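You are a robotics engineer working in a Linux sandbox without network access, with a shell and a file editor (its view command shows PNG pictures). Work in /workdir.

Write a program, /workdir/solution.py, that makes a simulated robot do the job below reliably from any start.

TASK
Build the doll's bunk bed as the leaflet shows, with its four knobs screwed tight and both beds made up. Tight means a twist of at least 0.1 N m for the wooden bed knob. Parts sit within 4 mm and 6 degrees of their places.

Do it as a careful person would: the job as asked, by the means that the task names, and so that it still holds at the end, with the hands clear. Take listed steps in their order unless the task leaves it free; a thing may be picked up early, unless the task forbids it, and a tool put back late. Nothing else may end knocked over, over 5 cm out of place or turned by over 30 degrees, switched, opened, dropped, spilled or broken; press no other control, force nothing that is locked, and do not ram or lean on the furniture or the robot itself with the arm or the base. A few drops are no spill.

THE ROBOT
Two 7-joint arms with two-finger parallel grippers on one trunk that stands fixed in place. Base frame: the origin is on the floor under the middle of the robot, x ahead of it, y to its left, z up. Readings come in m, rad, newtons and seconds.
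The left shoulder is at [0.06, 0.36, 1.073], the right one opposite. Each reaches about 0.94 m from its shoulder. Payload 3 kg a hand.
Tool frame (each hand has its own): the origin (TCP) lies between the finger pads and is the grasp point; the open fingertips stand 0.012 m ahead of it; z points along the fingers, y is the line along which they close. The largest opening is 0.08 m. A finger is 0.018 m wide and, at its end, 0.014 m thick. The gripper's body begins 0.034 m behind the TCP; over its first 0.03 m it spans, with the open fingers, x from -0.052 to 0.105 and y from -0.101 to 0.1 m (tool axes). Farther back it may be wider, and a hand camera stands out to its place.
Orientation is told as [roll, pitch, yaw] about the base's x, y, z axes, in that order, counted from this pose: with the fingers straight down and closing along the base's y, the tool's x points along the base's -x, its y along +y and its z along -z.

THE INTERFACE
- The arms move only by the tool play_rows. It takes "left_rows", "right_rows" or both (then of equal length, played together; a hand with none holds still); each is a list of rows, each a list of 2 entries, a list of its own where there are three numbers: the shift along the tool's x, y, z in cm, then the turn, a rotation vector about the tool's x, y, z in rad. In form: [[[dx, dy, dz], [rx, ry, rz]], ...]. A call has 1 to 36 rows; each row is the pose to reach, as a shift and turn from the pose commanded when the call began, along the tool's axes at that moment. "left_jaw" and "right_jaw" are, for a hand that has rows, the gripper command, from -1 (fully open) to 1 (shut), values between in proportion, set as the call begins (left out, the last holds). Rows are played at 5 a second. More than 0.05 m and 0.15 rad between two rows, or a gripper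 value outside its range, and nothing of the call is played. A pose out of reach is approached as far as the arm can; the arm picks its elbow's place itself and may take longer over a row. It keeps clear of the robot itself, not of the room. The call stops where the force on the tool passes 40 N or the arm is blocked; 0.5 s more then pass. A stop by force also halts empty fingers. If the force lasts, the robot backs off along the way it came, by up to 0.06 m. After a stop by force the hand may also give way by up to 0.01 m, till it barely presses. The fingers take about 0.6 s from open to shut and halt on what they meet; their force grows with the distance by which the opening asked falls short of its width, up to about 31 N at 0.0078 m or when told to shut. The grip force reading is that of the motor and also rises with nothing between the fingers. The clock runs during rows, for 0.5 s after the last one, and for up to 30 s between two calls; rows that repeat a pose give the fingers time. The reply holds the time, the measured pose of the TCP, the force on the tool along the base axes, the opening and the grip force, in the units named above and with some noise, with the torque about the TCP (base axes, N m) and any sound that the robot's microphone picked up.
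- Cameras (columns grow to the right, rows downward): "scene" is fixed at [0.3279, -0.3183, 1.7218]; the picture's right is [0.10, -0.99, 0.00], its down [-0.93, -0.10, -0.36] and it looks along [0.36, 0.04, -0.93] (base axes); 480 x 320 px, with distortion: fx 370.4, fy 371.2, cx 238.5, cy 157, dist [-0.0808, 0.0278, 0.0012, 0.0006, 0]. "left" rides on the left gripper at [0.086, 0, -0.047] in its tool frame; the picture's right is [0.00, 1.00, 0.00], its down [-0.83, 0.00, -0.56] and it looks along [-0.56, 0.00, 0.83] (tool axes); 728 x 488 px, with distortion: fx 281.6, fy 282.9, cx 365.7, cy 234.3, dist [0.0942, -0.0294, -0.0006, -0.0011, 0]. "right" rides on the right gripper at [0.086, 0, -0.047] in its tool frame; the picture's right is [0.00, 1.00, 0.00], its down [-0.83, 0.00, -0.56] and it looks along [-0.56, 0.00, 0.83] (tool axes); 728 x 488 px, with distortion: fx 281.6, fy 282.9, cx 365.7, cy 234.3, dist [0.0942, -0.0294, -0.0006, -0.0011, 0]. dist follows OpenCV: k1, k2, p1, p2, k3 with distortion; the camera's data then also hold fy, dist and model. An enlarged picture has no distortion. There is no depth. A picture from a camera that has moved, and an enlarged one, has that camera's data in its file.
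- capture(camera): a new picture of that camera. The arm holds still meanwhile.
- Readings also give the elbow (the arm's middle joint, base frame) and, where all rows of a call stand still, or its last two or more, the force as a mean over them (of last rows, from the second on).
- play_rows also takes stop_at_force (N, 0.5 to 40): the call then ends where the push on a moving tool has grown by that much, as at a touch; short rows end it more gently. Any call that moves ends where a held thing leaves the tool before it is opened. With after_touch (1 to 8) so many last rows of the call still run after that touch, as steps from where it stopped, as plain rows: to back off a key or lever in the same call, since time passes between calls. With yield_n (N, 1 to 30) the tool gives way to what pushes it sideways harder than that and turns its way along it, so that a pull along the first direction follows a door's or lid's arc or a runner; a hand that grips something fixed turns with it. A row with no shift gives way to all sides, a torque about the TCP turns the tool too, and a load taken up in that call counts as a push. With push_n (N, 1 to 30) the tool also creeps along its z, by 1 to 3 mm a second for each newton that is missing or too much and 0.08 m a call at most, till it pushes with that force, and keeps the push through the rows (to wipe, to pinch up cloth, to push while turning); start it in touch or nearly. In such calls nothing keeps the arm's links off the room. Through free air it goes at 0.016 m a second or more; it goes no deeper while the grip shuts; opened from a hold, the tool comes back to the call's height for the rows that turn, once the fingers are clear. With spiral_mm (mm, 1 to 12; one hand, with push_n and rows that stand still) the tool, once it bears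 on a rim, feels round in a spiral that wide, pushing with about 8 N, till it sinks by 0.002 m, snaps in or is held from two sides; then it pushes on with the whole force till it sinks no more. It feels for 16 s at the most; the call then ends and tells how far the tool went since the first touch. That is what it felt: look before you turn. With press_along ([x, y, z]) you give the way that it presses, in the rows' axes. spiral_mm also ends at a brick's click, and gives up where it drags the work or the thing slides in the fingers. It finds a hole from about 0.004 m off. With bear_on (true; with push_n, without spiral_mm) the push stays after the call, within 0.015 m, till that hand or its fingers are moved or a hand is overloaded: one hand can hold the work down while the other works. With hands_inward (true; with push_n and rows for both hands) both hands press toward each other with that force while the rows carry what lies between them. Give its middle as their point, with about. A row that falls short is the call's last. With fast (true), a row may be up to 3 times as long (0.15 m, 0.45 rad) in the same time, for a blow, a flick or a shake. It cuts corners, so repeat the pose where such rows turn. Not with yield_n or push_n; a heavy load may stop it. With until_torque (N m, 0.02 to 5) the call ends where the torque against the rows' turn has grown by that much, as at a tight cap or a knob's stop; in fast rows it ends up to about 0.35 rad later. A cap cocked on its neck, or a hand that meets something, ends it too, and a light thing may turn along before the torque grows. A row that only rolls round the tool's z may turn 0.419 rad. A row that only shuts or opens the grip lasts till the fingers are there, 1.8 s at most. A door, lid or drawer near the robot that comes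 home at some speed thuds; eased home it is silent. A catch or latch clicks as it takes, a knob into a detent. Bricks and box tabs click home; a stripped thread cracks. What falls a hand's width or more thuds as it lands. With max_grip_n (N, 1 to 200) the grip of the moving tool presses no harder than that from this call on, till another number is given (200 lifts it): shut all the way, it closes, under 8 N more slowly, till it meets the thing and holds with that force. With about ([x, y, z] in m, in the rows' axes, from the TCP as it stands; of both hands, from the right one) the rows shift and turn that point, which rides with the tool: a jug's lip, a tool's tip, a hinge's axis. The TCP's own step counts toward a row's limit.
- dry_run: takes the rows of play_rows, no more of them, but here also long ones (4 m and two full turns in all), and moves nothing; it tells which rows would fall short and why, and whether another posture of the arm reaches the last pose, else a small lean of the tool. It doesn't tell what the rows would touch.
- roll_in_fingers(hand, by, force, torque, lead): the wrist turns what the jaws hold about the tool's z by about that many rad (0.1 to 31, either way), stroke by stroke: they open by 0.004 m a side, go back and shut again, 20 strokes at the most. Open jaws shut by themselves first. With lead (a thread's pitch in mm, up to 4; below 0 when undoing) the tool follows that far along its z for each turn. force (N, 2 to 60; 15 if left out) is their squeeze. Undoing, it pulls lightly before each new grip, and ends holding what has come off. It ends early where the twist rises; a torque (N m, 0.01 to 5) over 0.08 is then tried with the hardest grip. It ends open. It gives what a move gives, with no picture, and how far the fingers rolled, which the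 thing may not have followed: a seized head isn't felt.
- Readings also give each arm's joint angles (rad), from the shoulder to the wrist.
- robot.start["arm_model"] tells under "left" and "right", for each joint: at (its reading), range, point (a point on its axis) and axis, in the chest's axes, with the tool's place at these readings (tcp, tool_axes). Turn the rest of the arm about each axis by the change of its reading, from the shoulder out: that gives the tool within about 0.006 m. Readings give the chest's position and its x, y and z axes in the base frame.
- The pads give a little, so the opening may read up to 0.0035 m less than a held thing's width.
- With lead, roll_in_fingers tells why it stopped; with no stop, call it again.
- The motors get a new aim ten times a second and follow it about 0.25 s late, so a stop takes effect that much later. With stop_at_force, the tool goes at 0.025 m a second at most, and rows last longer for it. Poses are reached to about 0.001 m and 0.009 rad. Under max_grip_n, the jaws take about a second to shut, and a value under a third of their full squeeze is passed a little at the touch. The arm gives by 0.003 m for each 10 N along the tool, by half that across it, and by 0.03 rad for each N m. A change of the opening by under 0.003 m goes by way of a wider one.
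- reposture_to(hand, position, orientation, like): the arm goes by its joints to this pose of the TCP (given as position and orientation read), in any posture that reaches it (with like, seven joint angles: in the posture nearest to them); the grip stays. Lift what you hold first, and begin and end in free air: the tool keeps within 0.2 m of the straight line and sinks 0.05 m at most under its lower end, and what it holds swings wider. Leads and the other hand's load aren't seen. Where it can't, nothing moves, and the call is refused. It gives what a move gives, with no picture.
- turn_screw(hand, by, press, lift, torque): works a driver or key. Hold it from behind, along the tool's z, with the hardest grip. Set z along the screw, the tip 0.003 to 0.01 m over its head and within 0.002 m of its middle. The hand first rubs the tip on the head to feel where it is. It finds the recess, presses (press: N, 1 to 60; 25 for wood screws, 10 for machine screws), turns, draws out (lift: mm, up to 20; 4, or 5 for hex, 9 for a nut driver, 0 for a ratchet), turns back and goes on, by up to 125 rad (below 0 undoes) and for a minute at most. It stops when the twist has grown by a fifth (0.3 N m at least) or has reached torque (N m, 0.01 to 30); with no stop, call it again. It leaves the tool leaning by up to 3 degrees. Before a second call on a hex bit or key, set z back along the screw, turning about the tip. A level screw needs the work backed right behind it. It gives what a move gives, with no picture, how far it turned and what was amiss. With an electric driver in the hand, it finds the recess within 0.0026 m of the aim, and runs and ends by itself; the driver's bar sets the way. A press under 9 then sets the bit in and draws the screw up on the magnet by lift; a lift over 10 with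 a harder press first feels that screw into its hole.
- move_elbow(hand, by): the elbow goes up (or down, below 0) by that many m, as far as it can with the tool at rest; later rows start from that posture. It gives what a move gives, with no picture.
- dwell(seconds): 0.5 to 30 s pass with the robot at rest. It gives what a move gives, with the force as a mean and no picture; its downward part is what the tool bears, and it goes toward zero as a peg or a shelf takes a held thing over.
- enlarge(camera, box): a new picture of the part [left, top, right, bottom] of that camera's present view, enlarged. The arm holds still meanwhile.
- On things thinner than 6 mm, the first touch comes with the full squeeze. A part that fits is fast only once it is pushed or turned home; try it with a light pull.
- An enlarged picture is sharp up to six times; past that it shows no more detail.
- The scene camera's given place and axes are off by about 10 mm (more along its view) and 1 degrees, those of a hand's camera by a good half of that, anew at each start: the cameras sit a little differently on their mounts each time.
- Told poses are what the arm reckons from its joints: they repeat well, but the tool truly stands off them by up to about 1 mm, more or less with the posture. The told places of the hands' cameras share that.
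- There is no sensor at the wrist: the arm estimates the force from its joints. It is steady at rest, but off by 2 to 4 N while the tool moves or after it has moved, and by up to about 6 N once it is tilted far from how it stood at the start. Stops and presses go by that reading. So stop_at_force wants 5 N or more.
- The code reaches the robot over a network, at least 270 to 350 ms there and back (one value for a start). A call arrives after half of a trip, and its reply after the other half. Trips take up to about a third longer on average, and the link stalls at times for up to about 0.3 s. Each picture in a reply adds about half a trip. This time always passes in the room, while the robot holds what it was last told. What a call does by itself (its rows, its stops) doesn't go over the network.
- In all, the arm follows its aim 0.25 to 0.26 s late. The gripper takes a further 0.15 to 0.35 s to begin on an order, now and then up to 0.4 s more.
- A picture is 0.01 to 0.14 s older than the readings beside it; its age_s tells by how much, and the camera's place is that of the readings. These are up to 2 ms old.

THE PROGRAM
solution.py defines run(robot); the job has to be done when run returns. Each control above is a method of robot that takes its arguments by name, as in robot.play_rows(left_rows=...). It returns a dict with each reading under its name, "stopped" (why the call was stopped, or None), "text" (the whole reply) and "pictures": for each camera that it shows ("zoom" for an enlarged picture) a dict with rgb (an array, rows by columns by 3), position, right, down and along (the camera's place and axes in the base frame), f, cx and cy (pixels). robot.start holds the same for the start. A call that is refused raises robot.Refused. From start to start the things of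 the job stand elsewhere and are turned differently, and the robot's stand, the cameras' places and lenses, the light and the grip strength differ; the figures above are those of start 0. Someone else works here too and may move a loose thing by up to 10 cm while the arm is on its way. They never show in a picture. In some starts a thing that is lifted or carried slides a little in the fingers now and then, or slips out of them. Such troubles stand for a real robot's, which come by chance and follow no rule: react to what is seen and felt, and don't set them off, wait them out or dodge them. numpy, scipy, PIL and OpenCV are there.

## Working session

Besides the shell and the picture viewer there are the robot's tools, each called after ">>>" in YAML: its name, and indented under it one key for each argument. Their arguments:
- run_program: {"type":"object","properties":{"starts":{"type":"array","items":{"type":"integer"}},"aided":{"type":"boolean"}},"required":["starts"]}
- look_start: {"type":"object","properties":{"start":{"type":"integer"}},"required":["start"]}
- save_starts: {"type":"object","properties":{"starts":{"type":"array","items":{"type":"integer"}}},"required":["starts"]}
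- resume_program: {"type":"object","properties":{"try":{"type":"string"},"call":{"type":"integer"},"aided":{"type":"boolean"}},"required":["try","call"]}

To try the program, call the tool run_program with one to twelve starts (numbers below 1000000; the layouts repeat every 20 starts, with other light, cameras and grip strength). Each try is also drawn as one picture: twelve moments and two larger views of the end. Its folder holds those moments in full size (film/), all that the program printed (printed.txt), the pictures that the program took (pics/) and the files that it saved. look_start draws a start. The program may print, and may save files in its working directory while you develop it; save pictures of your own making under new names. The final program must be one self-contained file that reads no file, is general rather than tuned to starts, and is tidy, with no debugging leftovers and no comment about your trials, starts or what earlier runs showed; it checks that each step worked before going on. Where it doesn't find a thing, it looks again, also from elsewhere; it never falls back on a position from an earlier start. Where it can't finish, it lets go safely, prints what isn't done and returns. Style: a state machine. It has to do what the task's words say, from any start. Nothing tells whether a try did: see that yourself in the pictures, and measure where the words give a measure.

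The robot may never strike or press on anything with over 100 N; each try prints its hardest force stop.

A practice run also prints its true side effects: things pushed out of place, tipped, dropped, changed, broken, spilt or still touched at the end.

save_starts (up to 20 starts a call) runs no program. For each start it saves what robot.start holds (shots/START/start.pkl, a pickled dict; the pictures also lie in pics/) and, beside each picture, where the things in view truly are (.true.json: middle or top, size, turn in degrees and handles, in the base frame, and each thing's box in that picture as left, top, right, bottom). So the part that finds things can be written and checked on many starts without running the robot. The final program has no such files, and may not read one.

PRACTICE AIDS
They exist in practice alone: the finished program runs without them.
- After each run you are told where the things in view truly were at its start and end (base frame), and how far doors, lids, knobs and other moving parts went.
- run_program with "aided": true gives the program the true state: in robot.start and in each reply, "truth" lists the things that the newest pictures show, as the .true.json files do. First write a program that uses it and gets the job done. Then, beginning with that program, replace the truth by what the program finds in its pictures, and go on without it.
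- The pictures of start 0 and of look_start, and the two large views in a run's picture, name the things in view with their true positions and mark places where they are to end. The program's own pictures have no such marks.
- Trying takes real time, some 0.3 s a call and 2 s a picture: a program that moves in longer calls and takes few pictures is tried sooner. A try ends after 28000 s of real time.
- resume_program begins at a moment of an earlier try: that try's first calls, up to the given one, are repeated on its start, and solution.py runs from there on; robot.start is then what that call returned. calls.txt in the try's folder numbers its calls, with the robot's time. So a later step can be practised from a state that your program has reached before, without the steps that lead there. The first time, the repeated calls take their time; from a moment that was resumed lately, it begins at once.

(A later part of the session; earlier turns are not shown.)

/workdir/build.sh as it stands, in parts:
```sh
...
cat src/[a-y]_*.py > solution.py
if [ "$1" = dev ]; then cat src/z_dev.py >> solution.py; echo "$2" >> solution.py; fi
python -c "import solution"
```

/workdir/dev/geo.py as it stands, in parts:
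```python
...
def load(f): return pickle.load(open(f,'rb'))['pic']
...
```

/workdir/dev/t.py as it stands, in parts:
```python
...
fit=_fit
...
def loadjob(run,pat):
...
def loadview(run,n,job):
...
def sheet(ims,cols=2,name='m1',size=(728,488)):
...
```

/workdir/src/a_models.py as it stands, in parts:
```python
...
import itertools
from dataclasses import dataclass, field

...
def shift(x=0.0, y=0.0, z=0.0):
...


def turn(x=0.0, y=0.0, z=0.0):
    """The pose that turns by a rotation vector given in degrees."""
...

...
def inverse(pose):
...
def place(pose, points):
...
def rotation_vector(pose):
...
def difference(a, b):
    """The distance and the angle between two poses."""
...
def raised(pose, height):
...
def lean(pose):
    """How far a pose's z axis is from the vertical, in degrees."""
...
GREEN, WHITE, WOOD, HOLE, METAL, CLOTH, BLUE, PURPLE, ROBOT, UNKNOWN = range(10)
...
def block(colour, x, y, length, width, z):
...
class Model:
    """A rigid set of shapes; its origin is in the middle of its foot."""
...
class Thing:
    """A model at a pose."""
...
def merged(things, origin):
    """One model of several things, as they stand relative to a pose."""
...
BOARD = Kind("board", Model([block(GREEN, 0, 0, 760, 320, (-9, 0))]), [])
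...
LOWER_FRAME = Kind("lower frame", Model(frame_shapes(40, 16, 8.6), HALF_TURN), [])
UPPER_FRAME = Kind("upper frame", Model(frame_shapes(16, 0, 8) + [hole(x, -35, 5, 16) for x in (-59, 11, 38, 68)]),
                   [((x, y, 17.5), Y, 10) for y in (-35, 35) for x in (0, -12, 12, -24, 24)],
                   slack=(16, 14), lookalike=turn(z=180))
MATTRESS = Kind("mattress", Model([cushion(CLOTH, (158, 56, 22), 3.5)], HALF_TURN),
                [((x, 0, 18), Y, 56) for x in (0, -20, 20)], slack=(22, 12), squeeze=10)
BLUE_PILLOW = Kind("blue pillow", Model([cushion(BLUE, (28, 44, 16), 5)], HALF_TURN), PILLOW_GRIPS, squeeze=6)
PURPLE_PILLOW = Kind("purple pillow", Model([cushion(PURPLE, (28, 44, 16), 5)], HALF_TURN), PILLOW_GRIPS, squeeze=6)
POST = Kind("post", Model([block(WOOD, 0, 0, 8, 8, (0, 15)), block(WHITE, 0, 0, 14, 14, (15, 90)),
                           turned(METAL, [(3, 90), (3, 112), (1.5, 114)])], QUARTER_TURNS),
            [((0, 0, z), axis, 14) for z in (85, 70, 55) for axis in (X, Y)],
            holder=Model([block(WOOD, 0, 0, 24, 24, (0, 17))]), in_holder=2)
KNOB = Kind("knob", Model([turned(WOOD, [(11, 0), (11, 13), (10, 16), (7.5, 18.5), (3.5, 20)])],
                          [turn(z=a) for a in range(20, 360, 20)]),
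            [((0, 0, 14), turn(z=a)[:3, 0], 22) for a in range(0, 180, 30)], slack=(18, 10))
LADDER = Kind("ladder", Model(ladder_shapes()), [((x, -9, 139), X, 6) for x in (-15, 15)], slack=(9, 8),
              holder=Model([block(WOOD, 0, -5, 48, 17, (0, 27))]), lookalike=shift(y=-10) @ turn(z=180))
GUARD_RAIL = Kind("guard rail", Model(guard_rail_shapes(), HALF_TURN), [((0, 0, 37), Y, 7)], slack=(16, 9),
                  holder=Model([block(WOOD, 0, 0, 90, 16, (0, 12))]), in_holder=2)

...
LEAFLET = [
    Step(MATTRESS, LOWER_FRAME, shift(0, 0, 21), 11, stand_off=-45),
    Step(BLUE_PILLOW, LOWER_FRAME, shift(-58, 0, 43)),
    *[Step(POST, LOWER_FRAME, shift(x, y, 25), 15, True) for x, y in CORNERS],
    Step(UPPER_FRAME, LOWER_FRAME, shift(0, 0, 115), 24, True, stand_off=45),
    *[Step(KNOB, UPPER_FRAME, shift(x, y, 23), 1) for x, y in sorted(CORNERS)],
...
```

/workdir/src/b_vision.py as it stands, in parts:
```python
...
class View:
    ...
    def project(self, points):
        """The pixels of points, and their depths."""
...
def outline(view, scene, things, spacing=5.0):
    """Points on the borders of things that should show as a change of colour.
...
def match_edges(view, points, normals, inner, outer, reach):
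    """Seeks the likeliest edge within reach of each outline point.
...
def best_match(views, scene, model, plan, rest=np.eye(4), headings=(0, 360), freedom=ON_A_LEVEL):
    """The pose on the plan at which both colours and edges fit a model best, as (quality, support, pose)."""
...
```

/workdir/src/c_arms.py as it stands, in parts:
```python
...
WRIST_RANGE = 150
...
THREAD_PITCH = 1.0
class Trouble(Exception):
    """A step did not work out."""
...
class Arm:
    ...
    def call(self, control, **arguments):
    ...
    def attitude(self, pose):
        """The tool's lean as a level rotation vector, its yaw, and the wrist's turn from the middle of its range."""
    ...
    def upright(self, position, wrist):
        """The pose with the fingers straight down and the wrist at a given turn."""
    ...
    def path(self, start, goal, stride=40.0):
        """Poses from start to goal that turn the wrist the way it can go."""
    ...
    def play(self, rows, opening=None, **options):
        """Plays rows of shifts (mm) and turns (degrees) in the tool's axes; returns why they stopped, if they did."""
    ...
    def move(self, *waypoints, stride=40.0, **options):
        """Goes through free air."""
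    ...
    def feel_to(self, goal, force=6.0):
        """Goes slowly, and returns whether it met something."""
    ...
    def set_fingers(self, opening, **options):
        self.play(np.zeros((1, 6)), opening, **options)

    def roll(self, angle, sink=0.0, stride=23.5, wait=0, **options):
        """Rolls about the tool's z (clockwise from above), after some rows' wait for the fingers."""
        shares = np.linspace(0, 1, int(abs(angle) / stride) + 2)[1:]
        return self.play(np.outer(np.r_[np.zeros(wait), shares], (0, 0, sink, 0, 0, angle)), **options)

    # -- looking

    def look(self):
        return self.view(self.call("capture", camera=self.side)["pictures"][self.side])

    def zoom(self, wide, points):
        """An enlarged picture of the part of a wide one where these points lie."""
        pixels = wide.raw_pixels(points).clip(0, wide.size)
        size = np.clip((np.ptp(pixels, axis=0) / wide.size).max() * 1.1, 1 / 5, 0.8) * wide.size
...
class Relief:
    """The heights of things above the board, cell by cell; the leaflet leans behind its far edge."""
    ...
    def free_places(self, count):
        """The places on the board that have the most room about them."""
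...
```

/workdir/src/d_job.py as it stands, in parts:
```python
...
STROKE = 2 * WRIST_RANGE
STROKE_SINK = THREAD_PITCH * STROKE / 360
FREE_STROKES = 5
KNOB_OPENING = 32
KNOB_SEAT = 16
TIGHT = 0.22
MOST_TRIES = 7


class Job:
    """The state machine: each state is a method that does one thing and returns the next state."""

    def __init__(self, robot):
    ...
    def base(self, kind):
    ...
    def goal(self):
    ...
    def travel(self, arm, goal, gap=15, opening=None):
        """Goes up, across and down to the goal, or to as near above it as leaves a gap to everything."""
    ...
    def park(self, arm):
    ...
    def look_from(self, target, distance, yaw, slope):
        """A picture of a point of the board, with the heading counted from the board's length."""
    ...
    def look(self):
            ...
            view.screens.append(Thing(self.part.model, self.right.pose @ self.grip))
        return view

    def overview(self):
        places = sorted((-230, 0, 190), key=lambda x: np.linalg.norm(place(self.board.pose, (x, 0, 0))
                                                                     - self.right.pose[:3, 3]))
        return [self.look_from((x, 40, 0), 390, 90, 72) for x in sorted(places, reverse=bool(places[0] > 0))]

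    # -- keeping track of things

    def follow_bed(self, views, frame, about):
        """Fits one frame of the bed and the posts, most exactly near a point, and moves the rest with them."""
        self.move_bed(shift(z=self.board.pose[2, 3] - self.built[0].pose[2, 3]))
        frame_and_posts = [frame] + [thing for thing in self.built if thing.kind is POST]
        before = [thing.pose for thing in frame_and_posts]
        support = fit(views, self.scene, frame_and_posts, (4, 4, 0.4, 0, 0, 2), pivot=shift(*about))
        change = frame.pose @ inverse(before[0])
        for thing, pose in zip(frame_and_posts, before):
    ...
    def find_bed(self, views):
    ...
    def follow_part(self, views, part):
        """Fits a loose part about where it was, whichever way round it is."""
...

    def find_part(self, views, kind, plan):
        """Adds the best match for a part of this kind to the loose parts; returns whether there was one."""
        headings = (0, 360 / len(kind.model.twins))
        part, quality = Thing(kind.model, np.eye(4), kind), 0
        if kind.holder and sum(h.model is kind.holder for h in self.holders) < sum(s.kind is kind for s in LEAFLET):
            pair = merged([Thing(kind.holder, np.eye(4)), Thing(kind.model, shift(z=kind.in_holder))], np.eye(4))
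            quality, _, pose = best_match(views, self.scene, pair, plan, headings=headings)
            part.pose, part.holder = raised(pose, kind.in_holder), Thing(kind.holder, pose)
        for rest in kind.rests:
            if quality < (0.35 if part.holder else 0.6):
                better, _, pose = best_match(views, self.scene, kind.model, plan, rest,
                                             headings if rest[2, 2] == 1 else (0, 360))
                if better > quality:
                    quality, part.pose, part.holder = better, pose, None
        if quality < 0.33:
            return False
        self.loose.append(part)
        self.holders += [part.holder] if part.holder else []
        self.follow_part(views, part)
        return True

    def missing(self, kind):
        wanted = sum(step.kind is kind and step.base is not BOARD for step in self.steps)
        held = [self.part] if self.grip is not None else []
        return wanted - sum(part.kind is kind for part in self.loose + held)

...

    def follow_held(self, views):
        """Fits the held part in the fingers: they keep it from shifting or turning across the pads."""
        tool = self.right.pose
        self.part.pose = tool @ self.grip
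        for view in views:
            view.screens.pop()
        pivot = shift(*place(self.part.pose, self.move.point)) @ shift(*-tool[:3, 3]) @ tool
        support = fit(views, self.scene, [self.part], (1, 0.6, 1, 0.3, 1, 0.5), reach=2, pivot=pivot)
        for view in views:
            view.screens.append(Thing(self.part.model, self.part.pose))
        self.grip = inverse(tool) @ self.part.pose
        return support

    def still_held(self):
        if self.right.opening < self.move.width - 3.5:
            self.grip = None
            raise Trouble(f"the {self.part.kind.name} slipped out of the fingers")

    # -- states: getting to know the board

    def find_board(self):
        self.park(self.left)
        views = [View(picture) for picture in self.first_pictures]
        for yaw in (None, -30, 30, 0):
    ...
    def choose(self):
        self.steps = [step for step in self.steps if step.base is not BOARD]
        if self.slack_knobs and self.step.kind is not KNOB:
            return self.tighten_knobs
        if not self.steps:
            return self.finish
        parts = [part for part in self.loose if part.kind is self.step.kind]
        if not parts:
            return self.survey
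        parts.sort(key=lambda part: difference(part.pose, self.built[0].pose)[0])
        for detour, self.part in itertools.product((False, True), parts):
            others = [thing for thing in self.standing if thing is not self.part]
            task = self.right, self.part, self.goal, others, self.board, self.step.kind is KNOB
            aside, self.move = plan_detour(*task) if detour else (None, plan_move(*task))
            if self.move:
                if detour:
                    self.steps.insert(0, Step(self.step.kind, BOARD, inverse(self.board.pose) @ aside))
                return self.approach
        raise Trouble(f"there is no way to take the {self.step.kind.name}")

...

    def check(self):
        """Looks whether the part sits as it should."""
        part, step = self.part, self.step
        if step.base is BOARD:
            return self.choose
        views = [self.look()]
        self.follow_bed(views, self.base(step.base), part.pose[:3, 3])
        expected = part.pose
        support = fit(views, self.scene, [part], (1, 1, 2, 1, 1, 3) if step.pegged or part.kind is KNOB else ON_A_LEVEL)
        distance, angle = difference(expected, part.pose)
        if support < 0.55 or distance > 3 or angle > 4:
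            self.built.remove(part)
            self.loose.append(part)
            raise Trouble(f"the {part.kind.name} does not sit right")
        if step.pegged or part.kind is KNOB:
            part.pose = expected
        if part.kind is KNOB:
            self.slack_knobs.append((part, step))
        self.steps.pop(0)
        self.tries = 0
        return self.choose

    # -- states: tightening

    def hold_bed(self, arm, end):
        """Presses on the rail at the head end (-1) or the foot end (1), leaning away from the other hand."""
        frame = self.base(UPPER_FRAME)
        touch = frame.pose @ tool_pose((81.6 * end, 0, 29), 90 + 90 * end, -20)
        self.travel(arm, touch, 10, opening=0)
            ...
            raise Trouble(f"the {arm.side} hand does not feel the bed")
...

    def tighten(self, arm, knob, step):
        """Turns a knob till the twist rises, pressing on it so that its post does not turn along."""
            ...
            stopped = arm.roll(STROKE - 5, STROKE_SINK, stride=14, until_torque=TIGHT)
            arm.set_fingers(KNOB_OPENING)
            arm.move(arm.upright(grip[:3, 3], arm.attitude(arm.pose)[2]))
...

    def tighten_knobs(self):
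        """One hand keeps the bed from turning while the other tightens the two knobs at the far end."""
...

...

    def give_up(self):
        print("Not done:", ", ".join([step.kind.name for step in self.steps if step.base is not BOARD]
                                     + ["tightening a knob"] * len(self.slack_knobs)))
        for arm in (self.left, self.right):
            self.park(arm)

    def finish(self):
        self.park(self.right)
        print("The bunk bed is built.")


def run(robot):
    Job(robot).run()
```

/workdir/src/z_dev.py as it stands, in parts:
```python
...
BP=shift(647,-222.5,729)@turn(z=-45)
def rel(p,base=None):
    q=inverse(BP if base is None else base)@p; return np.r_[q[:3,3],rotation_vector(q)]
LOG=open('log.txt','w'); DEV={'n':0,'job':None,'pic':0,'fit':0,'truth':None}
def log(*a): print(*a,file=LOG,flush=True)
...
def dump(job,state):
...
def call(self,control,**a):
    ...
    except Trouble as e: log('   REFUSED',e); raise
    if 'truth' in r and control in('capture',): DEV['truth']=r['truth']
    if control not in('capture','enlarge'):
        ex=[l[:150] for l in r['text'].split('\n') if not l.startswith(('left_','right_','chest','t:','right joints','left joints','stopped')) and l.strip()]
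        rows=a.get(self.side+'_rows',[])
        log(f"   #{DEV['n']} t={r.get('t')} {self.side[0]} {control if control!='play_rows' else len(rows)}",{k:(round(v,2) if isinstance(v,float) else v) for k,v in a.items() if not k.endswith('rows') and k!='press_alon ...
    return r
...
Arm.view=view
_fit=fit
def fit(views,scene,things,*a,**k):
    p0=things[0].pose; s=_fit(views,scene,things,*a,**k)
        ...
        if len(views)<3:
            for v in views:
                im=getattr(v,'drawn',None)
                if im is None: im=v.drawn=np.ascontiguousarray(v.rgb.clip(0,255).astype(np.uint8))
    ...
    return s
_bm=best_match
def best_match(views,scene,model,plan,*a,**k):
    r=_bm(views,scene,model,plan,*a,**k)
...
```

```bash
cd /workdir && cat > dev/h1.py <<'E'
exec(open('/workdir/dev/t.py').read())
import re
rng=np.random.default_rng(0)
def held(job,views,grip,tool):
    def tried(slide,freedom,reach):
        part=Thing(job.part.model,tool@slide@grip)
        return fit(views,job.scene,[part],freedom,reach,tool),part.pose
    best=tried(np.eye(4),(1,0.6,1,0.3,1,0.5),2); first=best[0]
    swing=0 if job.part.kind is KNOB else 1
    alt=[tried(shift(x,0,z)@turn(y=a*swing),(4,0.6,4,0.3,1+5*swing,0.5),4) for x,z,a in [(0,0,0),(-6,2,0),(6,2,0),(0,8,0),(0,2,-10),(0,2,10),(-6,8,0),(6,8,0),(0,-5,0)]]
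    a=max(alt,key=lambda m:m[0])
    if a[0]>best[0]+0.04: best=a
    return first,*best
for run in ('015_start3','018_start3','017_start3'):
  for f in sorted(glob.glob(f'runs/{run}/s*_align.pkl')):
    n=int(re.findall(r's(\d+)_align',f)[0]); job=loadjob(run,f'{n:03d}_align')
    if not os.path.exists(f'runs/{run}/v{n+1:03d}.pkl'): continue
    if run=='015_start3' and job.part.kind is POST and n>70: continue
    v=loadview(run,n+1,job); v.screens.pop(); t=time.time()
    f0,s0,p0=held(job,[v],job.grip,v.tool); dt=time.time()-t
    out=[]
    for k in range(6):
        sl=shift(rng.uniform(-6,6),0,rng.uniform(-2,9))@turn(y=0 if job.part.kind is KNOB else rng.uniform(-12,12))
        f1,s,p=held(job,[v],inverse(sl)@inverse(v.tool)@p0,v.tool); d=difference(p0,p); out.append(f'{f1:.2f}>{s:.2f} {d[0]:.1f}/{d[1]:.1f}')
    print(run,n,job.part.kind.name,f'{f0:.2f} {s0:.2f} {dt:.1f}s',rel(p0,v.tool@job.grip),' | '.join(out))
E
python dev/h1.py
```

```text
015_start3 24 mattress 0.98 0.98 0.6s [0.3  0.32 0.68 0.03 0.14 0.31] 0.48>0.98 0.0/0.0 | 0.56>0.98 0.0/0.0 | 0.98>0.98 0.1/0.0 | 0.13>0.98 0.0/0.0 | 0.77>0.98 0.0/0.0 | 0.75>0.98 0.0/0.0
015_start3 39 blue pillow 0.85 0.85 0.3s [ 0.38 -0.11  0.07 -0.01 -0.05 -0.02] 0.81>0.92 3.9/22.5 | 0.42>0.85 2.1/4.6 | 0.45>0.86 9.3/9.9 | 0.41>0.87 5.9/12.3 | 0.82>0.93 0.8/20.9 | 0.44>0.92 2.3/19.1
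015_start3 51 post 0.96 0.96 0.3s [-0.46 -0.46 -0.47 -0.15  0.03 -0.03] 0.73>0.94 1.4/0.9 | 0.91>0.97 2.4/2.2 | 0.96>0.96 3.2/2.6 | 0.80>0.96 2.4/2.2 | 0.82>0.97 5.2/3.0 | 0.72>0.96 7.1/5.6
015_start3 66 post 0.96 0.96 0.3s [-0.21 -0.21  0.43 -0.24 -0.01 -0.  ] 0.92>0.92 2.8/1.1 | 0.85>0.94 1.2/1.5 | 0.77>0.96 1.9/2.4 | 0.83>0.96 0.3/0.1 | 0.91>0.96 7.2/5.4 | 0.77>0.96 2.8/2.0
015_start3 114 upper frame 0.83 0.83 2.3s [ 0.41  0.31 -0.2  -0.21  0.29 -0.11] 0.46>0.85 0.1/0.1 | 0.35>0.85 0.1/0.1 | 0.81>0.81 0.1/0.1 | 0.85>0.85 0.3/0.3 | 0.83>0.83 0.6/0.5 | 0.80>0.84 0.1/0.1
015_start3 126 knob 0.86 0.86 0.1s [-0.49  0.26  0.79  0.01  0.08 -0.  ] 0.31>0.91 0.6/0.0 | 0.38>0.88 0.3/0.0 | 0.29>0.88 1.5/0.0 | 0.42>0.89 0.3/0.0 | 0.40>0.91 0.4/0.0 | 0.91>0.91 0.6/0.0
015_start3 148 knob 0.59 0.70 0.1s [0.48 0.11 0.28 0.   0.02 0.  ] 0.07>0.70 1.7/0.0 | 0.64>0.69 2.5/0.0 | 0.07>0.72 1.0/0.0 | 0.48>0.70 1.7/0.0 | 0.68>0.68 2.1/0.0 | 0.66>0.66 3.1/0.0
015_start3 170 knob 0.73 0.73 0.1s [-0.13  0.12  0.15  0.    0.    0.  ] 0.44>0.81 0.1/0.0 | 0.53>0.76 3.8/0.0 | 0.63>0.78 0.2/0.0 | 0.73>0.77 2.4/0.0 | 0.34>0.77 2.1/0.0 | 0.72>0.83 1.0/0.0
015_start3 191 knob 0.93 0.93 0.2s [ 0.31  0.13  0.78  0.01 -0.   -0.  ] 0.65>0.94 1.5/0.0 | 0.73>0.94 0.6/0.0 | 0.66>0.94 0.5/0.0 | 0.68>0.93 1.9/0.0 | 0.85>0.94 0.9/0.0 | 0.73>0.92 2.1/0.0
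015_start3 199 knob 0.94 0.94 0.2s [ 0.22  0.02  0.62  0.   -0.02 -0.  ] 0.65>0.94 0.2/0.0 | 0.65>0.94 0.4/0.0 | 0.81>0.94 1.5/0.0 | 0.79>0.94 0.4/0.0 | 0.67>0.94 0.2/0.0 | 0.78>0.94 0.2/0.0
018_start3 365 mattress 0.97 0.97 0.4s [0.27 0.61 1.2  0.06 0.04 0.05] 0.59>0.97 0.0/0.0 | 0.92>0.97 0.0/0.0 | 0.36>0.97 0.0/0.0 | 0.77>0.97 0.0/0.0 | 0.75>0.97 0.1/0.0 | 0.69>0.97 0.0/0.0
018_start3 380 purple pillow 0.96 0.96 0.2s [-0.07 -0.31  0.49  0.09  0.   -0.02] 0.76>0.96 1.9/1.0 | 0.91>0.96 1.9/1.2 | 0.75>0.96 1.6/1.0 | 0.68>0.96 1.8/1.2 | 0.91>0.96 1.4/0.8 | 0.72>0.96 2.7/2.1
018_start3 395 ladder 0.91 0.91 0.4s [-0.23 -0.07 -0.59  0.16  0.13 -0.03] 0.51>0.88 1.1/0.6 | 0.90>0.90 0.4/0.1 | 0.72>0.89 0.9/0.5 | 0.68>0.87 1.2/0.8 | 0.75>0.89 1.5/0.5 | 0.47>0.90 1.0/0.5
018_start3 412 guard rail 0.95 0.95 0.2s [-0.1   0.33  0.32 -0.01  0.22  0.04] 0.80>0.94 1.2/0.9 | 0.78>0.96 0.6/1.0 | 0.76>0.93 1.1/0.1 | 0.85>0.96 0.3/0.2 | 0.79>0.96 0.3/0.3 | 0.60>0.90 4.5/3.5
017_start3 191 knob 0.95 0.95 0.1s [ 0.1   0.37  0.32  0.03 -0.03 -0.01] 0.45>0.95 1.0/0.0 | 0.39>0.95 1.0/0.0 | 0.95>0.95 0.1/0.0 | 0.95>0.95 0.5/0.2 | 0.47>0.95 0.5/0.0 | 0.42>0.95 1.3/0.0
017_start3 205 knob 0.79 0.79 0.2s [ 0.25 -0.06 -0.13  0.02 -0.01  0.  ] 0.52>0.85 1.8/0.0 | 0.32>0.81 1.7/0.0 | 0.08>0.85 2.2/0.0 | 0.07>0.80 0.9/0.0 | 0.07>0.83 0.7/0.0 | 0.07>0.83 2.5/0.0
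```

```bash
cd /workdir && python - <<'E'
import re
p='src/d_job.py'; s=open(p).read()

# ---- constants
s=s.replace('''TIGHT = 0.22
MOST_TRIES = 7
''','''TIGHT = 0.2
MOST_TRIES = 7
# how a part may sit in the fingers: as taken, slid down, or slid and turned; each as first guesses and a freedom
SLIDES = [([(0, 0, 0)], (1, 0.6, 1, 0.3, 1, 0.5)),
          ([(0, z, 0) for z in (-4, 3, 7, 12)], (1, 0.6, 4, 0.3, 1, 0.5)),
          ([(x, z, a) for x in (-5, 0, 5) for z in (0, 7) for a in (-8, 8)], (4, 0.6, 4, 0.3, 6, 0.5))]
''')

# ---- follow_held
a=s.index('    def follow_held'); b=s.index('    def still_held')
s=s[:a]+'''    def follow_held(self, views):
        """Fits the held part in the fingers; it counts as slid only where that fits clearly better."""
        tool = self.right.pose
        plumb = tool @ turn(y=np.degrees(np.arctan2(-tool[2, 0], -tool[2, 2])))
        for view in views:
            view.screens.pop()
        support, pose = -1, None
        for guesses, freedom in SLIDES:
            if support > 0.93:
                break
            matches = []
            for x, z, angle in guesses:
                part = Thing(self.part.model, plumb @ shift(x, 0, z) @ turn(y=angle) @ inverse(plumb) @ tool @ self.grip)
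                matches.append((fit(views, self.scene, [part], freedom, 3, plumb), part.pose))
            better, other = max(matches, key=lambda match: match[0])
            if better > support + 0.2 * (1 - support) + 0.04:
                support, pose = better, other
        for view in views:
            view.screens.append(Thing(self.part.model, pose))
        self.part.pose, self.grip = pose, inverse(tool) @ pose
        return support

'''+s[b:]

# ---- check
a=s.index('    def check(self)'); b=s.index('    # -- states: tightening')
s=s[:a]+'''    def sits_right(self, views, part, step):
        """Fits a part that was put in its place; a pegged one that is near enough counts as being there exactly."""
        pegged = step.pegged or part.kind is KNOB
        expected = part.pose
        support = fit(views, self.scene, [part], (1, 1, 2, 1, 1, 3) if pegged else (5, 5, 1, 1, 1, 5))
        distance, angle = difference(expected, part.pose)
        if support < 0.55 or distance > (4.5 if part.kind is KNOB else 3) or angle > 4:
            return False
        if pegged:
            part.pose = expected
        return True

    def check(self):
        """Looks whether the part sits as it should, and if it seems not to, again from farther off."""
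        part, step = self.part, self.step
        if step.base is BOARD:
            return self.choose
        views = [self.look()]
        if self.follow_bed(views, self.base(step.base), part.pose[:3, 3]) < 0.55 or not self.sits_right(views, part, step):
            part.pose = self.goal @ self.move.twin @ shift(z=-FREE_STROKES * STROKE_SINK * (part.kind is KNOB))
            views = self.bed_views()
            if self.follow_bed(views, self.base(step.base), part.pose[:3, 3]) < 0.7:
                self.find_bed(views)
            if not self.sits_right(views, part, step):
                self.built.remove(part)
                self.loose.append(part)
                raise Trouble(f"the {part.kind.name} does not sit right")
        if part.kind is KNOB:
            self.slack_knobs.append((part, step))
        self.steps.pop(0)
        self.tries = 0
        return self.choose

'''+s[b:]

s=s.replace('''    # -- keeping track of things
''','''    def bed_views(self):
        corners = np.vstack([thing.corners for thing in self.built])
        middle = place(inverse(self.board.pose), (corners.min(0) + corners.max(0)) / 2)
        return [self.right.zoom(self.look_from(middle, 300, yaw, 56), corners) for yaw in (45, 130)]

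    # -- keeping track of things
''')

# ---- tighten
a=s.index('    def tighten(self'); b=s.index('    def tighten_knobs')
s=s[:a]+'''    def take_knob(self, arm, point, wrist):
        """Lets go of a knob, turns the wrist back and grips it anew."""
        arm.roll(arm.attitude(arm.pose)[2] - wrist, wait=3, lift=1.5, opening=KNOB_OPENING)
        arm.move(arm.upright(point, wrist))
        arm.set_fingers(0, max_grip_n=200)
        if abs(arm.opening - 21.3) > 2.5:
            raise Trouble("the fingers missed a knob")

    def twist_rises(self, arm, point, angle, doubtful):
        """Turns the knob in the fingers. Where they may be slipping on it unfelt, the twist is tried more slowly."""
        if arm.roll(angle, THREAD_PITCH * angle / 360, stride=14, until_torque=TIGHT):
            return True
        if not doubtful:
            return False
        self.take_knob(arm, point, 0)
        reply = arm.call("roll_in_fingers", hand=arm.side, by=1.5, force=30, torque=0.75 * TIGHT)
        return "rose to the torque" in (reply["stopped"] or "")

    def tighten(self, arm, knob, step):
        """Screws a knob tight.

        On its way down it drags its post round as far as the socket lets it. So it is backed off once, which drags
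        the post the other way; the post is set square, and pressed down while the knob is tightened for good.
        """
        frame = self.base(UPPER_FRAME)
        over_seat = *step.place[:2, 3], KNOB_SEAT + 17.5
        self.travel(arm, arm.upright(place(frame.pose, over_seat), WRIST_RANGE), 10, KNOB_OPENING + 6)
        if arm is self.right:
            self.follow_bed([self.look()], frame, place(frame.pose, over_seat))
        point = place(frame.pose, over_seat)
        grip = arm.upright(point, WRIST_RANGE)
        arm.move(raised(grip, arm.pose[2, 3] - grip[2, 3] - 4))
        if arm.feel_to(grip, 8) and difference(arm.pose, grip)[0] > 3:
            raise Trouble("the fingers met something over a knob")
        for stroke in range(10):
            self.take_knob(arm, point, WRIST_RANGE)
            if self.twist_rises(arm, point, STROKE, doubtful=stroke > 2):
                self.take_knob(arm, point, 30)
                arm.roll(-60, stride=10)
                arm.roll(6, stride=2.1)
                arm.play([(0, 0, 3, 0, 0, 0)])
                if self.twist_rises(arm, point, 130, doubtful=True):
                    arm.roll(0, wait=2, lift=3, opening=KNOB_OPENING)
                    knob.pose = frame.pose @ shift(*step.place[:2, 3], KNOB_SEAT)
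                    return
        raise Trouble("a knob does not get tight")

'''+s[b:]

# ---- choose / survey with no steps left
s=s.replace('''        if self.slack_knobs and self.step.kind is not KNOB:''','''        if self.slack_knobs and self.step.kind is not KNOB:''')
s=s.replace('''        if quality < 0.33:
            return False''','''        if quality < (0.35 if part.holder else 0.45):
            return False''')

a=s.index('    def give_up'); b=s.index('    def finish')
s=s[:a]+'''    def give_up(self):
        print("Not done:", ", ".join([step.kind.name for step in self.steps if step.base is not BOARD]
                                     + ["tightening a knob"] * len(self.slack_knobs)))
        arm = self.right
        if self.grip is not None:
            _, spot = next(Relief(self.board, self.standing).free_places(1))
            corners = place(arm.pose @ self.grip, self.part.model.corners)
            down = shift(*(spot[:3, 3] - (*corners.mean(0)[:2], corners[:, 2].min()))) @ arm.pose
            self.travel(arm, down)
            arm.feel_to(down)
            arm.set_fingers(80)
        for arm in (self.left, self.right):
            self.park(arm)

'''+s[b:]
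open(p,'w').write(s)

p='src/c_arms.py'; s=open(p).read()
a=s.index('    def roll(self'); b=s.index('    # -- looking')
s=s[:a]+'''    def roll(self, angle, sink=0.0, stride=23.5, wait=0, lift=0.0, **options):
        """Rolls about the tool's z (clockwise from above), after a lift and some rows' wait for the fingers."""
        shares = np.r_[np.zeros(wait), np.linspace(0, 1, int(abs(angle) / stride) + 2)[1:]]
        return self.play(np.outer(shares, (0, 0, sink, 0, 0, angle)) - (0, 0, lift, 0, 0, 0), **options)

'''+s[b:]
open(p,'w').write(s)
E
grep -n "rests" src/*.py
```

```text
src/a_models.py:211:    rests: list = field(default_factory=lambda: [np.eye(4)])    # the ways in which it can lie on a level
src/b_vision.py:263:    """Groups of points that should, and that should not, show a colour where the model rests like this."""
src/c_arms.py:252:        for rest, angle in itertools.product(kind.rests, range(0, 360 // len(kind.model.twins), 45)):
src/d_job.py:163:        for rest in kind.rests:
```

```bash
cd /workdir && python - <<'E'
p='src/c_arms.py'; s=open(p).read()
a=s.index('    def roll(self'); b=s.index('    # -- looking')
s=s[:a]+'''    def roll(self, angle, sink=0.0, stride=23.5, wait=0, lift=0.0, **options):
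        """Waits some rows for the fingers, then lifts, and rolls about the tool's z (clockwise from above)."""
        shares = np.linspace(0, 1, int(abs(angle) / stride) + 2)[1:]
        rows = np.outer(shares, (0, 0, sink, 0, 0, angle)) - (0, 0, lift, 0, 0, 0)
        return self.play(np.vstack([np.zeros((wait, 6)), rows]), **options)

'''+s[b:]
s=s.replace('''        for rest, angle in itertools.product(kind.rests, range(0, 360 // len(kind.model.twins), 45)):''',
'''        for rest, angle in itertools.product(kind.rests, range(0, 360, 45)):''')
open(p,'w').write(s)

p='src/d_job.py'; s=open(p).read()
s=s.replace("arm.roll(0, wait=2, lift=3, opening=KNOB_OPENING)","arm.set_fingers(KNOB_OPENING)")
s=s.replace("wait=3, lift=1.5, opening=KNOB_OPENING","wait=3, lift=2, opening=KNOB_OPENING")
a=s.index('    def find_part'); b=s.index('    def missing')
s=s[:a]+'''    def sightings(self, views, kind, plan):
        """The best matches for a part of this kind, as (quality, pose, holder): in a holder, then lying about."""
        holders = [holder for holder in self.holders if holder.model is kind.holder]
        for holder in holders:
            if not any(part.holder is holder for part in self.loose):
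                part = Thing(kind.model, raised(holder.pose, kind.in_holder))
                yield 2 * fit(views, self.scene, [part], (1, 1, 1, 2, 2, 2)) - 1.1, part.pose, holder
        if kind.holder and len(holders) < sum(step.kind is kind for step in LEAFLET):
            pair = merged([Thing(kind.holder, np.eye(4)), Thing(kind.model, shift(z=kind.in_holder))], np.eye(4))
            quality, _, pose = best_match(views, self.scene, pair, plan, headings=(0, 360 / len(kind.model.twins)))
            yield quality + 0.15, raised(pose, kind.in_holder), Thing(kind.holder, pose)
        for rest in kind.rests:
            headings = (0, 360 / len(kind.model.twins) if rest[2, 2] == 1 else 360)
            quality, _, pose = best_match(views, self.scene, kind.model, plan, rest, headings)
            yield quality, pose, None

    def find_part(self, views, kind, plan):
        """Adds the best match for a part of this kind to the loose parts; returns whether there was one."""
        part, best = Thing(kind.model, np.eye(4), kind), 0
        for quality, pose, holder in self.sightings(views, kind, plan):
            if quality > best:
                best, part.pose, part.holder = quality, pose, holder
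            if best > (0.55 if part.holder else 0.7):
                break
        if best < 0.45:
            return False
        self.loose.append(part)
        if part.holder and part.holder not in self.holders:
            self.holders.append(part.holder)
        self.follow_part(views, part)
        return True

'''+s[b:]
open(p,'w').write(s)

p='src/a_models.py'; s=open(p).read()
s=s.replace('''    rests: list = field(default_factory=lambda: [np.eye(4)])    # the ways in which it can lie on a level
''','''    tilts: tuple = ((0, 0),)        # the turns about x and y with which it can lie on a level

    @property
    def rests(self):
        """Its poses when it lies on a level, with its middle over the origin."""
        turns = [turn(*tilt) for tilt in self.tilts]
        return [shift(*-place(pose, self.model.middle)[:2], -place(pose, self.model.corners)[:, 2].min()) @ pose
                for pose in turns]
''')
s=s.replace("from dataclasses import dataclass, field","from dataclasses import dataclass")
s=s.replace("holder=Model([block(WOOD, 0, 0, 24, 24, (0, 17))]), in_holder=2)","holder=Model([block(WOOD, 0, 0, 24, 24, (0, 17))]), in_holder=2, tilts=((0, 90),))")
s=s.replace("for a in range(0, 180, 30)], slack=(18, 10))","for a in range(0, 180, 30)], slack=(18, 10),\n            tilts=((0, 0), (0, 90)))")
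s=s.replace("lookalike=shift(y=-10) @ turn(z=180))","lookalike=shift(y=-10) @ turn(z=180),\n              tilts=((90, 0), (-85.6, 0)))")
s=s.replace("holder=Model([block(WOOD, 0, 0, 90, 16, (0, 12))]), in_holder=2)","holder=Model([block(WOOD, 0, 0, 90, 16, (0, 12))]), in_holder=2, tilts=((90, 0),))")
open(p,'w').write(s)
E
cat > dev/p2.py <<'E'
exec(open('/workdir/dev/t.py').read())
st=pickle.load(open('/workdir/shots/0/start.pkl','rb'))
class R: start=st
def T(k,u,v,z=0): return Thing(k.model,BP@shift(u,v,z),k)
def fresh(n):
    job=Job(R); job.board=Thing(BOARD.model,BP,BOARD)
    job.built=[T(LOWER_FRAME,0,30)]
    job.loose=[T(UPPER_FRAME,260,95),T(MATTRESS,225,-15),T(MATTRESS,225,-110),T(BLUE_PILLOW,352,-15),T(PURPLE_PILLOW,352,-110),T(GUARD_RAIL,-175,-80,2),T(LADDER,-310,-85)]+[T(POST,u,115,2) for u in(-160,-220,-280,-340)]+[T(KNOB,u,45) for u in(-160,-220,-280,-340)]
    job.holders=[Thing(t.kind.holder,raised(t.pose,-t.kind.in_holder)) for t in job.loose if t.kind.holder]
    for _ in range(n):
        p=next(t for t in job.loose if t.kind is job.step.kind); p.pose=job.goal; job.loose.remove(p); job.built.append(p); job.steps.pop(0)
    return job
def desc(job,p):
    l,y,w=job.right.attitude(p); return rel(p)[:3].round(0),'yaw',round(y+45),'lean',round(lean(p)),'wr',round(w)
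def trial(n,pose):
    job=fresh(n); k=job.step.kind
    p=next(t for t in job.loose if t.kind is k); job.loose=[t for t in job.loose if t.kind is not k]+[p]; p.pose=pose; p.holder=None
    out=[]; t=time.time()
    for _ in range(3):
        try: job.choose()
        except Trouble as e: out.append('FAIL'); break
        out.append('%s%d>%d'%('aside ' if job.step.base is BOARD else '',lean(job.part.pose@job.move.hold),lean(job.goal@job.move.twin@job.move.hold)))
        job.part.pose=job.goal@job.move.twin
        if job.step.base is not BOARD: break
    return ' '.join(out)+' (%.0fs)'%(time.time()-t)
if __name__=='__main__':
  print([place(r,LADDER.model.corners)[:,2].round(1).min() for r in LADDER.rests], np.sort(place(LADDER.rests[1],LADDER.model.corners)[:,2].round(1))[:12])
  for n in (2,3,4,5):
    for u,v in ((-180,-10),(-100,-90)):
        print(n,u,v,[trial(n,BP@shift(u,v)@turn(z=a)@POST.rests[0]) for a in range(0,360,60)])
E
python dev/p1.py | head -20; python dev/p2.py
```

```text
mattress [225. -15.  23.] yaw 180 lean 0 wr 93 -> [ 0. 30. 44.] yaw 180 lean 0 wr 75 0.1
blue pillow [352. -15.  15.] yaw 180 lean 24 wr 98 -> [-58.  30.  58.] yaw 180 lean 24 wr 71 0.1
post [-160.  115.   87.] yaw 90 lean 0 wr -31 -> [ 89.  68. 110.] yaw 90 lean 0 wr -10 0.3
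post [-220.  115.   87.] yaw 90 lean 0 wr -36 -> [-89.  68. 110.] yaw 90 lean 0 wr -23 0.3
post [-280.  115.   87.] yaw 90 lean 0 wr -42 -> [ 89.  -8. 110.] yaw 90 lean 0 wr -6 0.3
post [-340.  115.   87.] yaw 90 lean 0 wr -47 -> [-89.  -8. 110.] yaw 90 lean 0 wr -21 0.3
upper frame [236.  60.  18.] yaw 180 lean 6 wr 89 -> [-24.  -5. 132.] yaw 180 lean 6 wr 75 0.1
knob [-220.   45.   14.] yaw 180 lean 0 wr 55 -> [-89.  -8. 152.] yaw 260 lean 0 wr 149 1.3
knob [-280.   45.   14.] yaw 180 lean 0 wr 49 -> [-89.  68. 152.] yaw 260 lean 0 wr 147 1.1
knob [-340.   45.   14.] yaw 180 lean 0 wr 43 -> [ 89.  -8. 152.] yaw 240 lean 0 wr 144 1.2
knob [-160.   45.   14.] yaw -30 lean 18 wr -149 -> [218.  44.  14.] yaw 110 lean 18 wr 19 8.6
knob [218.  44.  14.] yaw 230 lean 0 wr 139 -> [ 89.  68. 152.] yaw 250 lean 0 wr 150 0.0
mattress [ 225. -110.   23.] yaw 180 lean 0 wr 98 -> [ -0.  30. 143.] yaw 180 lean 0 wr 75 0.1
purple pillow [ 352. -110.   15.] yaw 90 lean 0 wr 14 -> [-58.  30. 157.] yaw 90 lean 0 wr -19 0.0
ladder [-325.  -94.  143.] yaw 90 lean 0 wr -46 -> [ 38. -19. 143.] yaw 90 lean 0 wr -9 0.0
guard rail [-175.  -80.   39.] yaw 180 lean 0 wr 63 -> [-24.  -5. 158.] yaw 180 lean 0 wr 75 0.0
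[-230.  -11.  302.] yaw 90 lean 16 wr -35 True
[  0. -11. 302.] yaw 90 lean 16 wr -13 True
[190. -11. 302.] yaw 90 lean 16 wr 0 True
[ 35.  10. 189.] yaw 150 lean 4 wr 49 True
[np.float64(0.0), np.float64(0.0)] [0.  0.  0.  0.  0.1 0.1 0.1 0.1 0.5 0.5 0.5 0.5]
2 -180 -10 ['aside 6>6 29>59 (2s)', 'aside 0>0 29>59 (2s)', '41>48 (0s)', 'aside 0>0 29>59 (2s)', 'aside 0>0 29>59 (2s)', 'aside 0>0 29>59 (2s)']
2 -100 -90 ['aside 6>6 29>59 (2s)', 'aside 0>0 29>59 (2s)', 'aside 0>0 29>59 (1s)', 'aside 0>0 29>59 (2s)', 'aside 5>5 29>59 (2s)', '23>65 (0s)']
3 -180 -10 ['aside 6>6 29>59 (2s)', 'aside 0>0 29>59 (3s)', '41>48 (0s)', 'aside 0>0 29>59 (2s)', 'aside 0>0 29>59 (2s)', 'aside 0>0 29>59 (2s)']
3 -100 -90 ['aside 6>6 29>59 (3s)', 'aside 0>0 29>59 (3s)', 'aside 0>0 29>59 (2s)', 'aside 0>0 29>59 (3s)', 'aside 5>5 29>59 (2s)', 'aside 0>0 29>59 (2s)']
4 -180 -10 ['aside 6>6 29>59 (2s)', 'aside 6>6 29>59 (3s)', '41>48 (0s)', 'aside 0>0 29>59 (2s)', 'aside 0>0 29>59 (2s)', 'aside 0>0 29>59 (1s)']
4 -100 -90 ['aside 6>6 29>59 (2s)', '23>65 (1s)', 'aside 0>0 29>59 (1s)', 'aside 0>0 29>59 (2s)', 'aside 5>5 29>59 (2s)', '23>65 (0s)']
5 -180 -10 ['aside 6>6 29>59 (2s)', 'aside 6>6 29>59 (2s)', '41>48 (0s)', 'aside 0>0 29>59 (2s)', 'aside 0>0 29>59 (3s)', 'aside 0>0 29>59 (2s)']
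5 -100 -90 ['aside 6>6 29>59 (3s)', '23>65 (1s)', 'aside 0>0 29>59 (3s)', 'aside 0>0 29>59 (3s)', 'aside 5>5 29>59 (2s)', 'aside 0>0 29>59 (2s)']
```

```bash
cd /workdir && python - <<'E'
p='src/z_dev.py'; s=open(p).read()
s=s.replace("""    if 'truth' in r and control in('capture',): DEV['truth']=r['truth']
""","""    tr=''
    if 'truth' in r:
        T=DEV['truth']=r['truth']; T=T['things'] if isinstance(T,dict) else T; job=DEV['job']
        pickle.dump((DEV['n'],r.get('t'),T),TRUTH); TRUTH.flush()
        if job.grip is not None and self is job.right and control=='capture':
            c=place(self.pose@job.grip,job.part.model.middle); sz=np.ptp(job.part.model.corners,axis=0).max()
            C=[x for x in T if 'centre' in x and abs(1000*max(x['size'])-sz)<4]
            if C:
                x=min(C,key=lambda x:np.linalg.norm(1000*np.array(x['centre'])-c))
                log('      TRUE held',x['name'],'off in tool',(1000*np.array(x['centre'])-c)@self.pose[:3,:3],'tilt',x.get('tilt'),'yaw',x.get('yaw'))
""")
s=s.replace("LOG=open('log.txt','w');","LOG=open('log.txt','w'); TRUTH=open('truth.pkl','wb');")
s=s.replace("'w',round(self.opening,1),","'w',round(self.opening,1),'g',r[self.side+'_finger_force'],")
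s=s.replace("""_bm=best_match
""","""_fh=Job.follow_held
def follow_held(self,views):
    g=self.grip; s=_fh(self,views); c=self.part.model.middle
    log(f'      held {self.part.kind.name} v{[v.n for v in views]} sup {s:.2f}',rel(self.part.pose),'slid',place(self.grip,c)-place(g,c),rotation_vector(self.grip@inverse(g)))
    v=views[0]; scr=v.screens.pop(); mark(v,self.scene,[self.part]); v.screens.append(scr); return s
Job.follow_held=follow_held
_bm=best_match
""")
a=s.index("            for v in views:\n                im="); b=s.index("    return s\n_fh")
s=s[:a]+"            for v in views: mark(v,scene,things)\n"+s[b:]
s=s.replace("_fit=fit\n","""def mark(v,scene,things):
    im=getattr(v,'drawn',None)
    if im is None: im=v.drawn=np.ascontiguousarray(v.rgb.clip(0,255).astype(np.uint8))
    o=outline(v,scene+[x for x in things if x not in scene],things)
    if len(o[0]):
        off,tr,den=match_edges(v,*o,0.4)
        for p,d,w,x in zip(v.project(o[0])[0],off,tr,den):
            cv2.circle(im,tuple(np.round(p*16).astype(int)),12,(0,255,0) if w>0.2 and abs(d)<1.5 else (255,0,0) if x else (255,255,0),-1,cv2.LINE_AA,4)
    cv2.imwrite(f'v{v.n:03d}.jpg',im[::-1,::-1,::-1])
_fit=fit
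""")
open(p,'w').write(s)
E
sed -n 1,200p src/z_dev.py | grep -n "def fit" -A8
cat > dev/h2.py <<'E'
exec(open('/workdir/dev/t.py').read())
import re
os.chdir('/tmp')
for run in ('015_start3','018_start3','017_start3'):
  for f in sorted(glob.glob(f'/workdir/runs/{run}/s*_align.pkl')):
    n=int(re.findall(r's(\d+)_align',f)[0]); job=loadjob(run,f'{n:03d}_align')
    if not os.path.exists(f'/workdir/runs/{run}/v{n+1:03d}.pkl'): continue
    v=loadview(run,n+1,job); job.right.readings['right_position']=list(v.tool[:3,3]/1000); g0=job.grip
    t=time.time(); s=job.follow_held([v]); g=job.grip; out=[]; dt=time.time()-t
    for dz in (3,6,9):
        job.grip=inverse(v.tool)@raised(v.tool@g,dz); s1=job.follow_held([v]); out.append('%.2f %.1f/%.1f'%(s1,*difference(g,job.grip)))
    print(run,n,job.part.kind.name,'%.2f %.1fs'%(s,dt),rel(g,g0),out)
E
python dev/h2.py; df -h /workdir | tail -1; du -sh runs
```

```text
68:def fit(views,scene,things,*a,**k):
69-    p0=things[0].pose; s=_fit(views,scene,things,*a,**k)
70-    if things[0].kind:
71-        who=sys._getframe(1).f_code.co_name; t=things[0]; job=DEV['job']
72-        log(f'      fit {who} {t.kind.name} v{[v.n for v in views]} sup {s:.2f}',rel(t.pose),'moved',rel(t.pose,p0))
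73-        if len(views)<3:
74-            for v in views: mark(v,scene,things)
75-    return s
76-_fh=Job.follow_held
015_start3 24 mattress 0.98 0.1s [0.3  0.32 0.68 0.03 0.14 0.31] ['0.98 0.1/0.0', '0.98 0.1/0.0', '0.98 0.0/0.0']
015_start3 39 blue pillow 0.85 0.5s [ 0.38 -0.12  0.07 -0.   -0.05 -0.03] ['0.83 2.2/0.2', '0.86 0.7/0.1', '0.84 0.2/0.1']
015_start3 51 post 0.96 0.0s [-0.46 -0.46 -0.47 -0.15  0.03 -0.03] ['0.96 0.2/0.0', '0.97 0.2/0.0', '0.96 0.1/0.0']
015_start3 66 post 0.96 0.0s [-0.21 -0.21  0.42 -0.24 -0.01 -0.  ] ['0.96 2.8/1.9', '0.96 0.2/0.1', '0.95 0.3/0.1']
015_start3 81 post 0.97 0.0s [-0.61 -0.24 -0.1  -0.17  0.1  -0.04] ['0.97 0.1/0.1', '0.96 0.1/0.1', '0.90 3.1/0.4']
015_start3 98 post 0.94 0.0s [-0.68 -0.24  0.09 -0.17  0.06 -0.05] ['0.89 3.1/0.1', '0.94 0.1/0.1', '0.94 0.1/0.1']
015_start3 114 upper frame 0.83 2.7s [ 0.41  0.31 -0.2  -0.21  0.29 -0.11] ['0.84 0.3/0.3', '0.83 0.6/0.5', '0.85 0.1/0.1']
015_start3 126 knob 0.89 0.2s [-0.49  0.25  0.79  0.    0.08 -0.  ] ['0.86 1.5/0.1', '0.91 0.4/0.0', '0.91 0.5/0.0']
015_start3 148 knob 0.61 0.3s [ 0.06  0.07 -0.06  0.    0.01 -0.  ] ['0.70 0.6/0.1', '0.65 0.2/0.0', '0.70 0.5/0.0']
015_start3 170 knob 0.84 0.3s [ 2.48  0.1   0.74  0.   -8.83  0.02] ['0.79 1.8/0.0', '0.84 0.1/0.0', '0.84 0.2/0.0']
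015_start3 191 knob 0.93 0.2s [ 0.31  0.13  0.78  0.   -0.   -0.  ] ['0.94 0.3/0.0', '0.94 0.4/0.0', '0.94 0.4/0.0']
015_start3 199 knob 0.94 0.0s [ 0.22  0.03  0.61  0.   -0.02 -0.  ] ['0.94 0.1/0.0', '0.94 0.2/0.0', '0.94 0.1/0.0']
018_start3 365 mattress 0.97 0.1s [0.27 0.61 1.2  0.06 0.04 0.05] ['0.96 0.1/0.0', '0.91 1.2/1.0', '0.97 0.0/0.0']
018_start3 380 purple pillow 0.96 0.0s [-0.07 -0.31  0.49  0.09  0.   -0.02] ['0.96 1.3/0.7', '0.96 0.2/0.2', '0.96 0.2/0.1']
018_start3 395 ladder 0.91 0.8s [-0.22 -0.07 -0.59  0.16  0.13 -0.03] ['0.90 1.9/0.1', '0.92 0.2/0.1', '0.90 0.1/0.1']
018_start3 412 guard rail 0.96 0.0s [-0.14  0.31  0.34 -0.02  0.21  0.02] ['0.96 0.1/0.2', '0.96 0.3/0.1', '0.96 0.1/0.1']
017_start3 191 knob 0.95 0.0s [ 0.11  0.37  0.32  0.02 -0.03  0.  ] ['0.95 1.4/0.1', '0.95 0.1/0.0', '0.95 0.1/0.0']
017_start3 205 knob 0.79 0.3s [ 0.25 -0.06 -0.13  0.02 -0.01  0.  ] ['0.76 1.9/0.0', '0.83 0.2/0.0', '0.85 0.2/0.0']
/dev/vda        252G  2.7G   79G   4% /
1.2G	runs
```

```bash
cd /workdir && cat > dev/h3.py <<'E'
exec(open('/workdir/dev/t.py').read())
ims=[]
for run,n in (('015_start3',126),('015_start3',148),('015_start3',170),('015_start3',191),('017_start3',205),('015_start3',39)):
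    job=loadjob(run,f'{n:03d}_align'); v=loadview(run,n+1,job); v.screens.pop()
    p=Thing(job.part.model,v.tool@job.grip); fit([v],job.scene,[p],(1,.6,1,.3,1,.5),2,v.tool)
    sc=job.scene+[p]; o=outline(v,sc,[p],2.0); off,tr,den=match_edges(v,*o,0.4); px=v.project(o[0])[0]
    c=v.project(place(p.pose,p.model.middle))[0].astype(int); h=70 if job.part.kind is KNOB else 120; k=560/(2*h)
    im=cv2.resize(v.rgb[c[1]-h:c[1]+h,c[0]-h:c[0]+h].clip(0,255).astype(np.uint8),(560,560),interpolation=cv2.INTER_CUBIC)
    for q,d,t,x in zip(px,off,tr,den): cv2.circle(im,tuple(np.round(((q-c+h+0.5)*k-0.5)*16).astype(int)),24,(0,255,0) if t>0.2 and abs(d)<1.5 else (255,0,0) if x else (255,255,0),-1,cv2.LINE_AA,4)
    ims.append(im[::-1,::-1,::-1])
sheet(ims,3,size=(500,500))
E
python dev/h3.py
```

```text
(no output)
```

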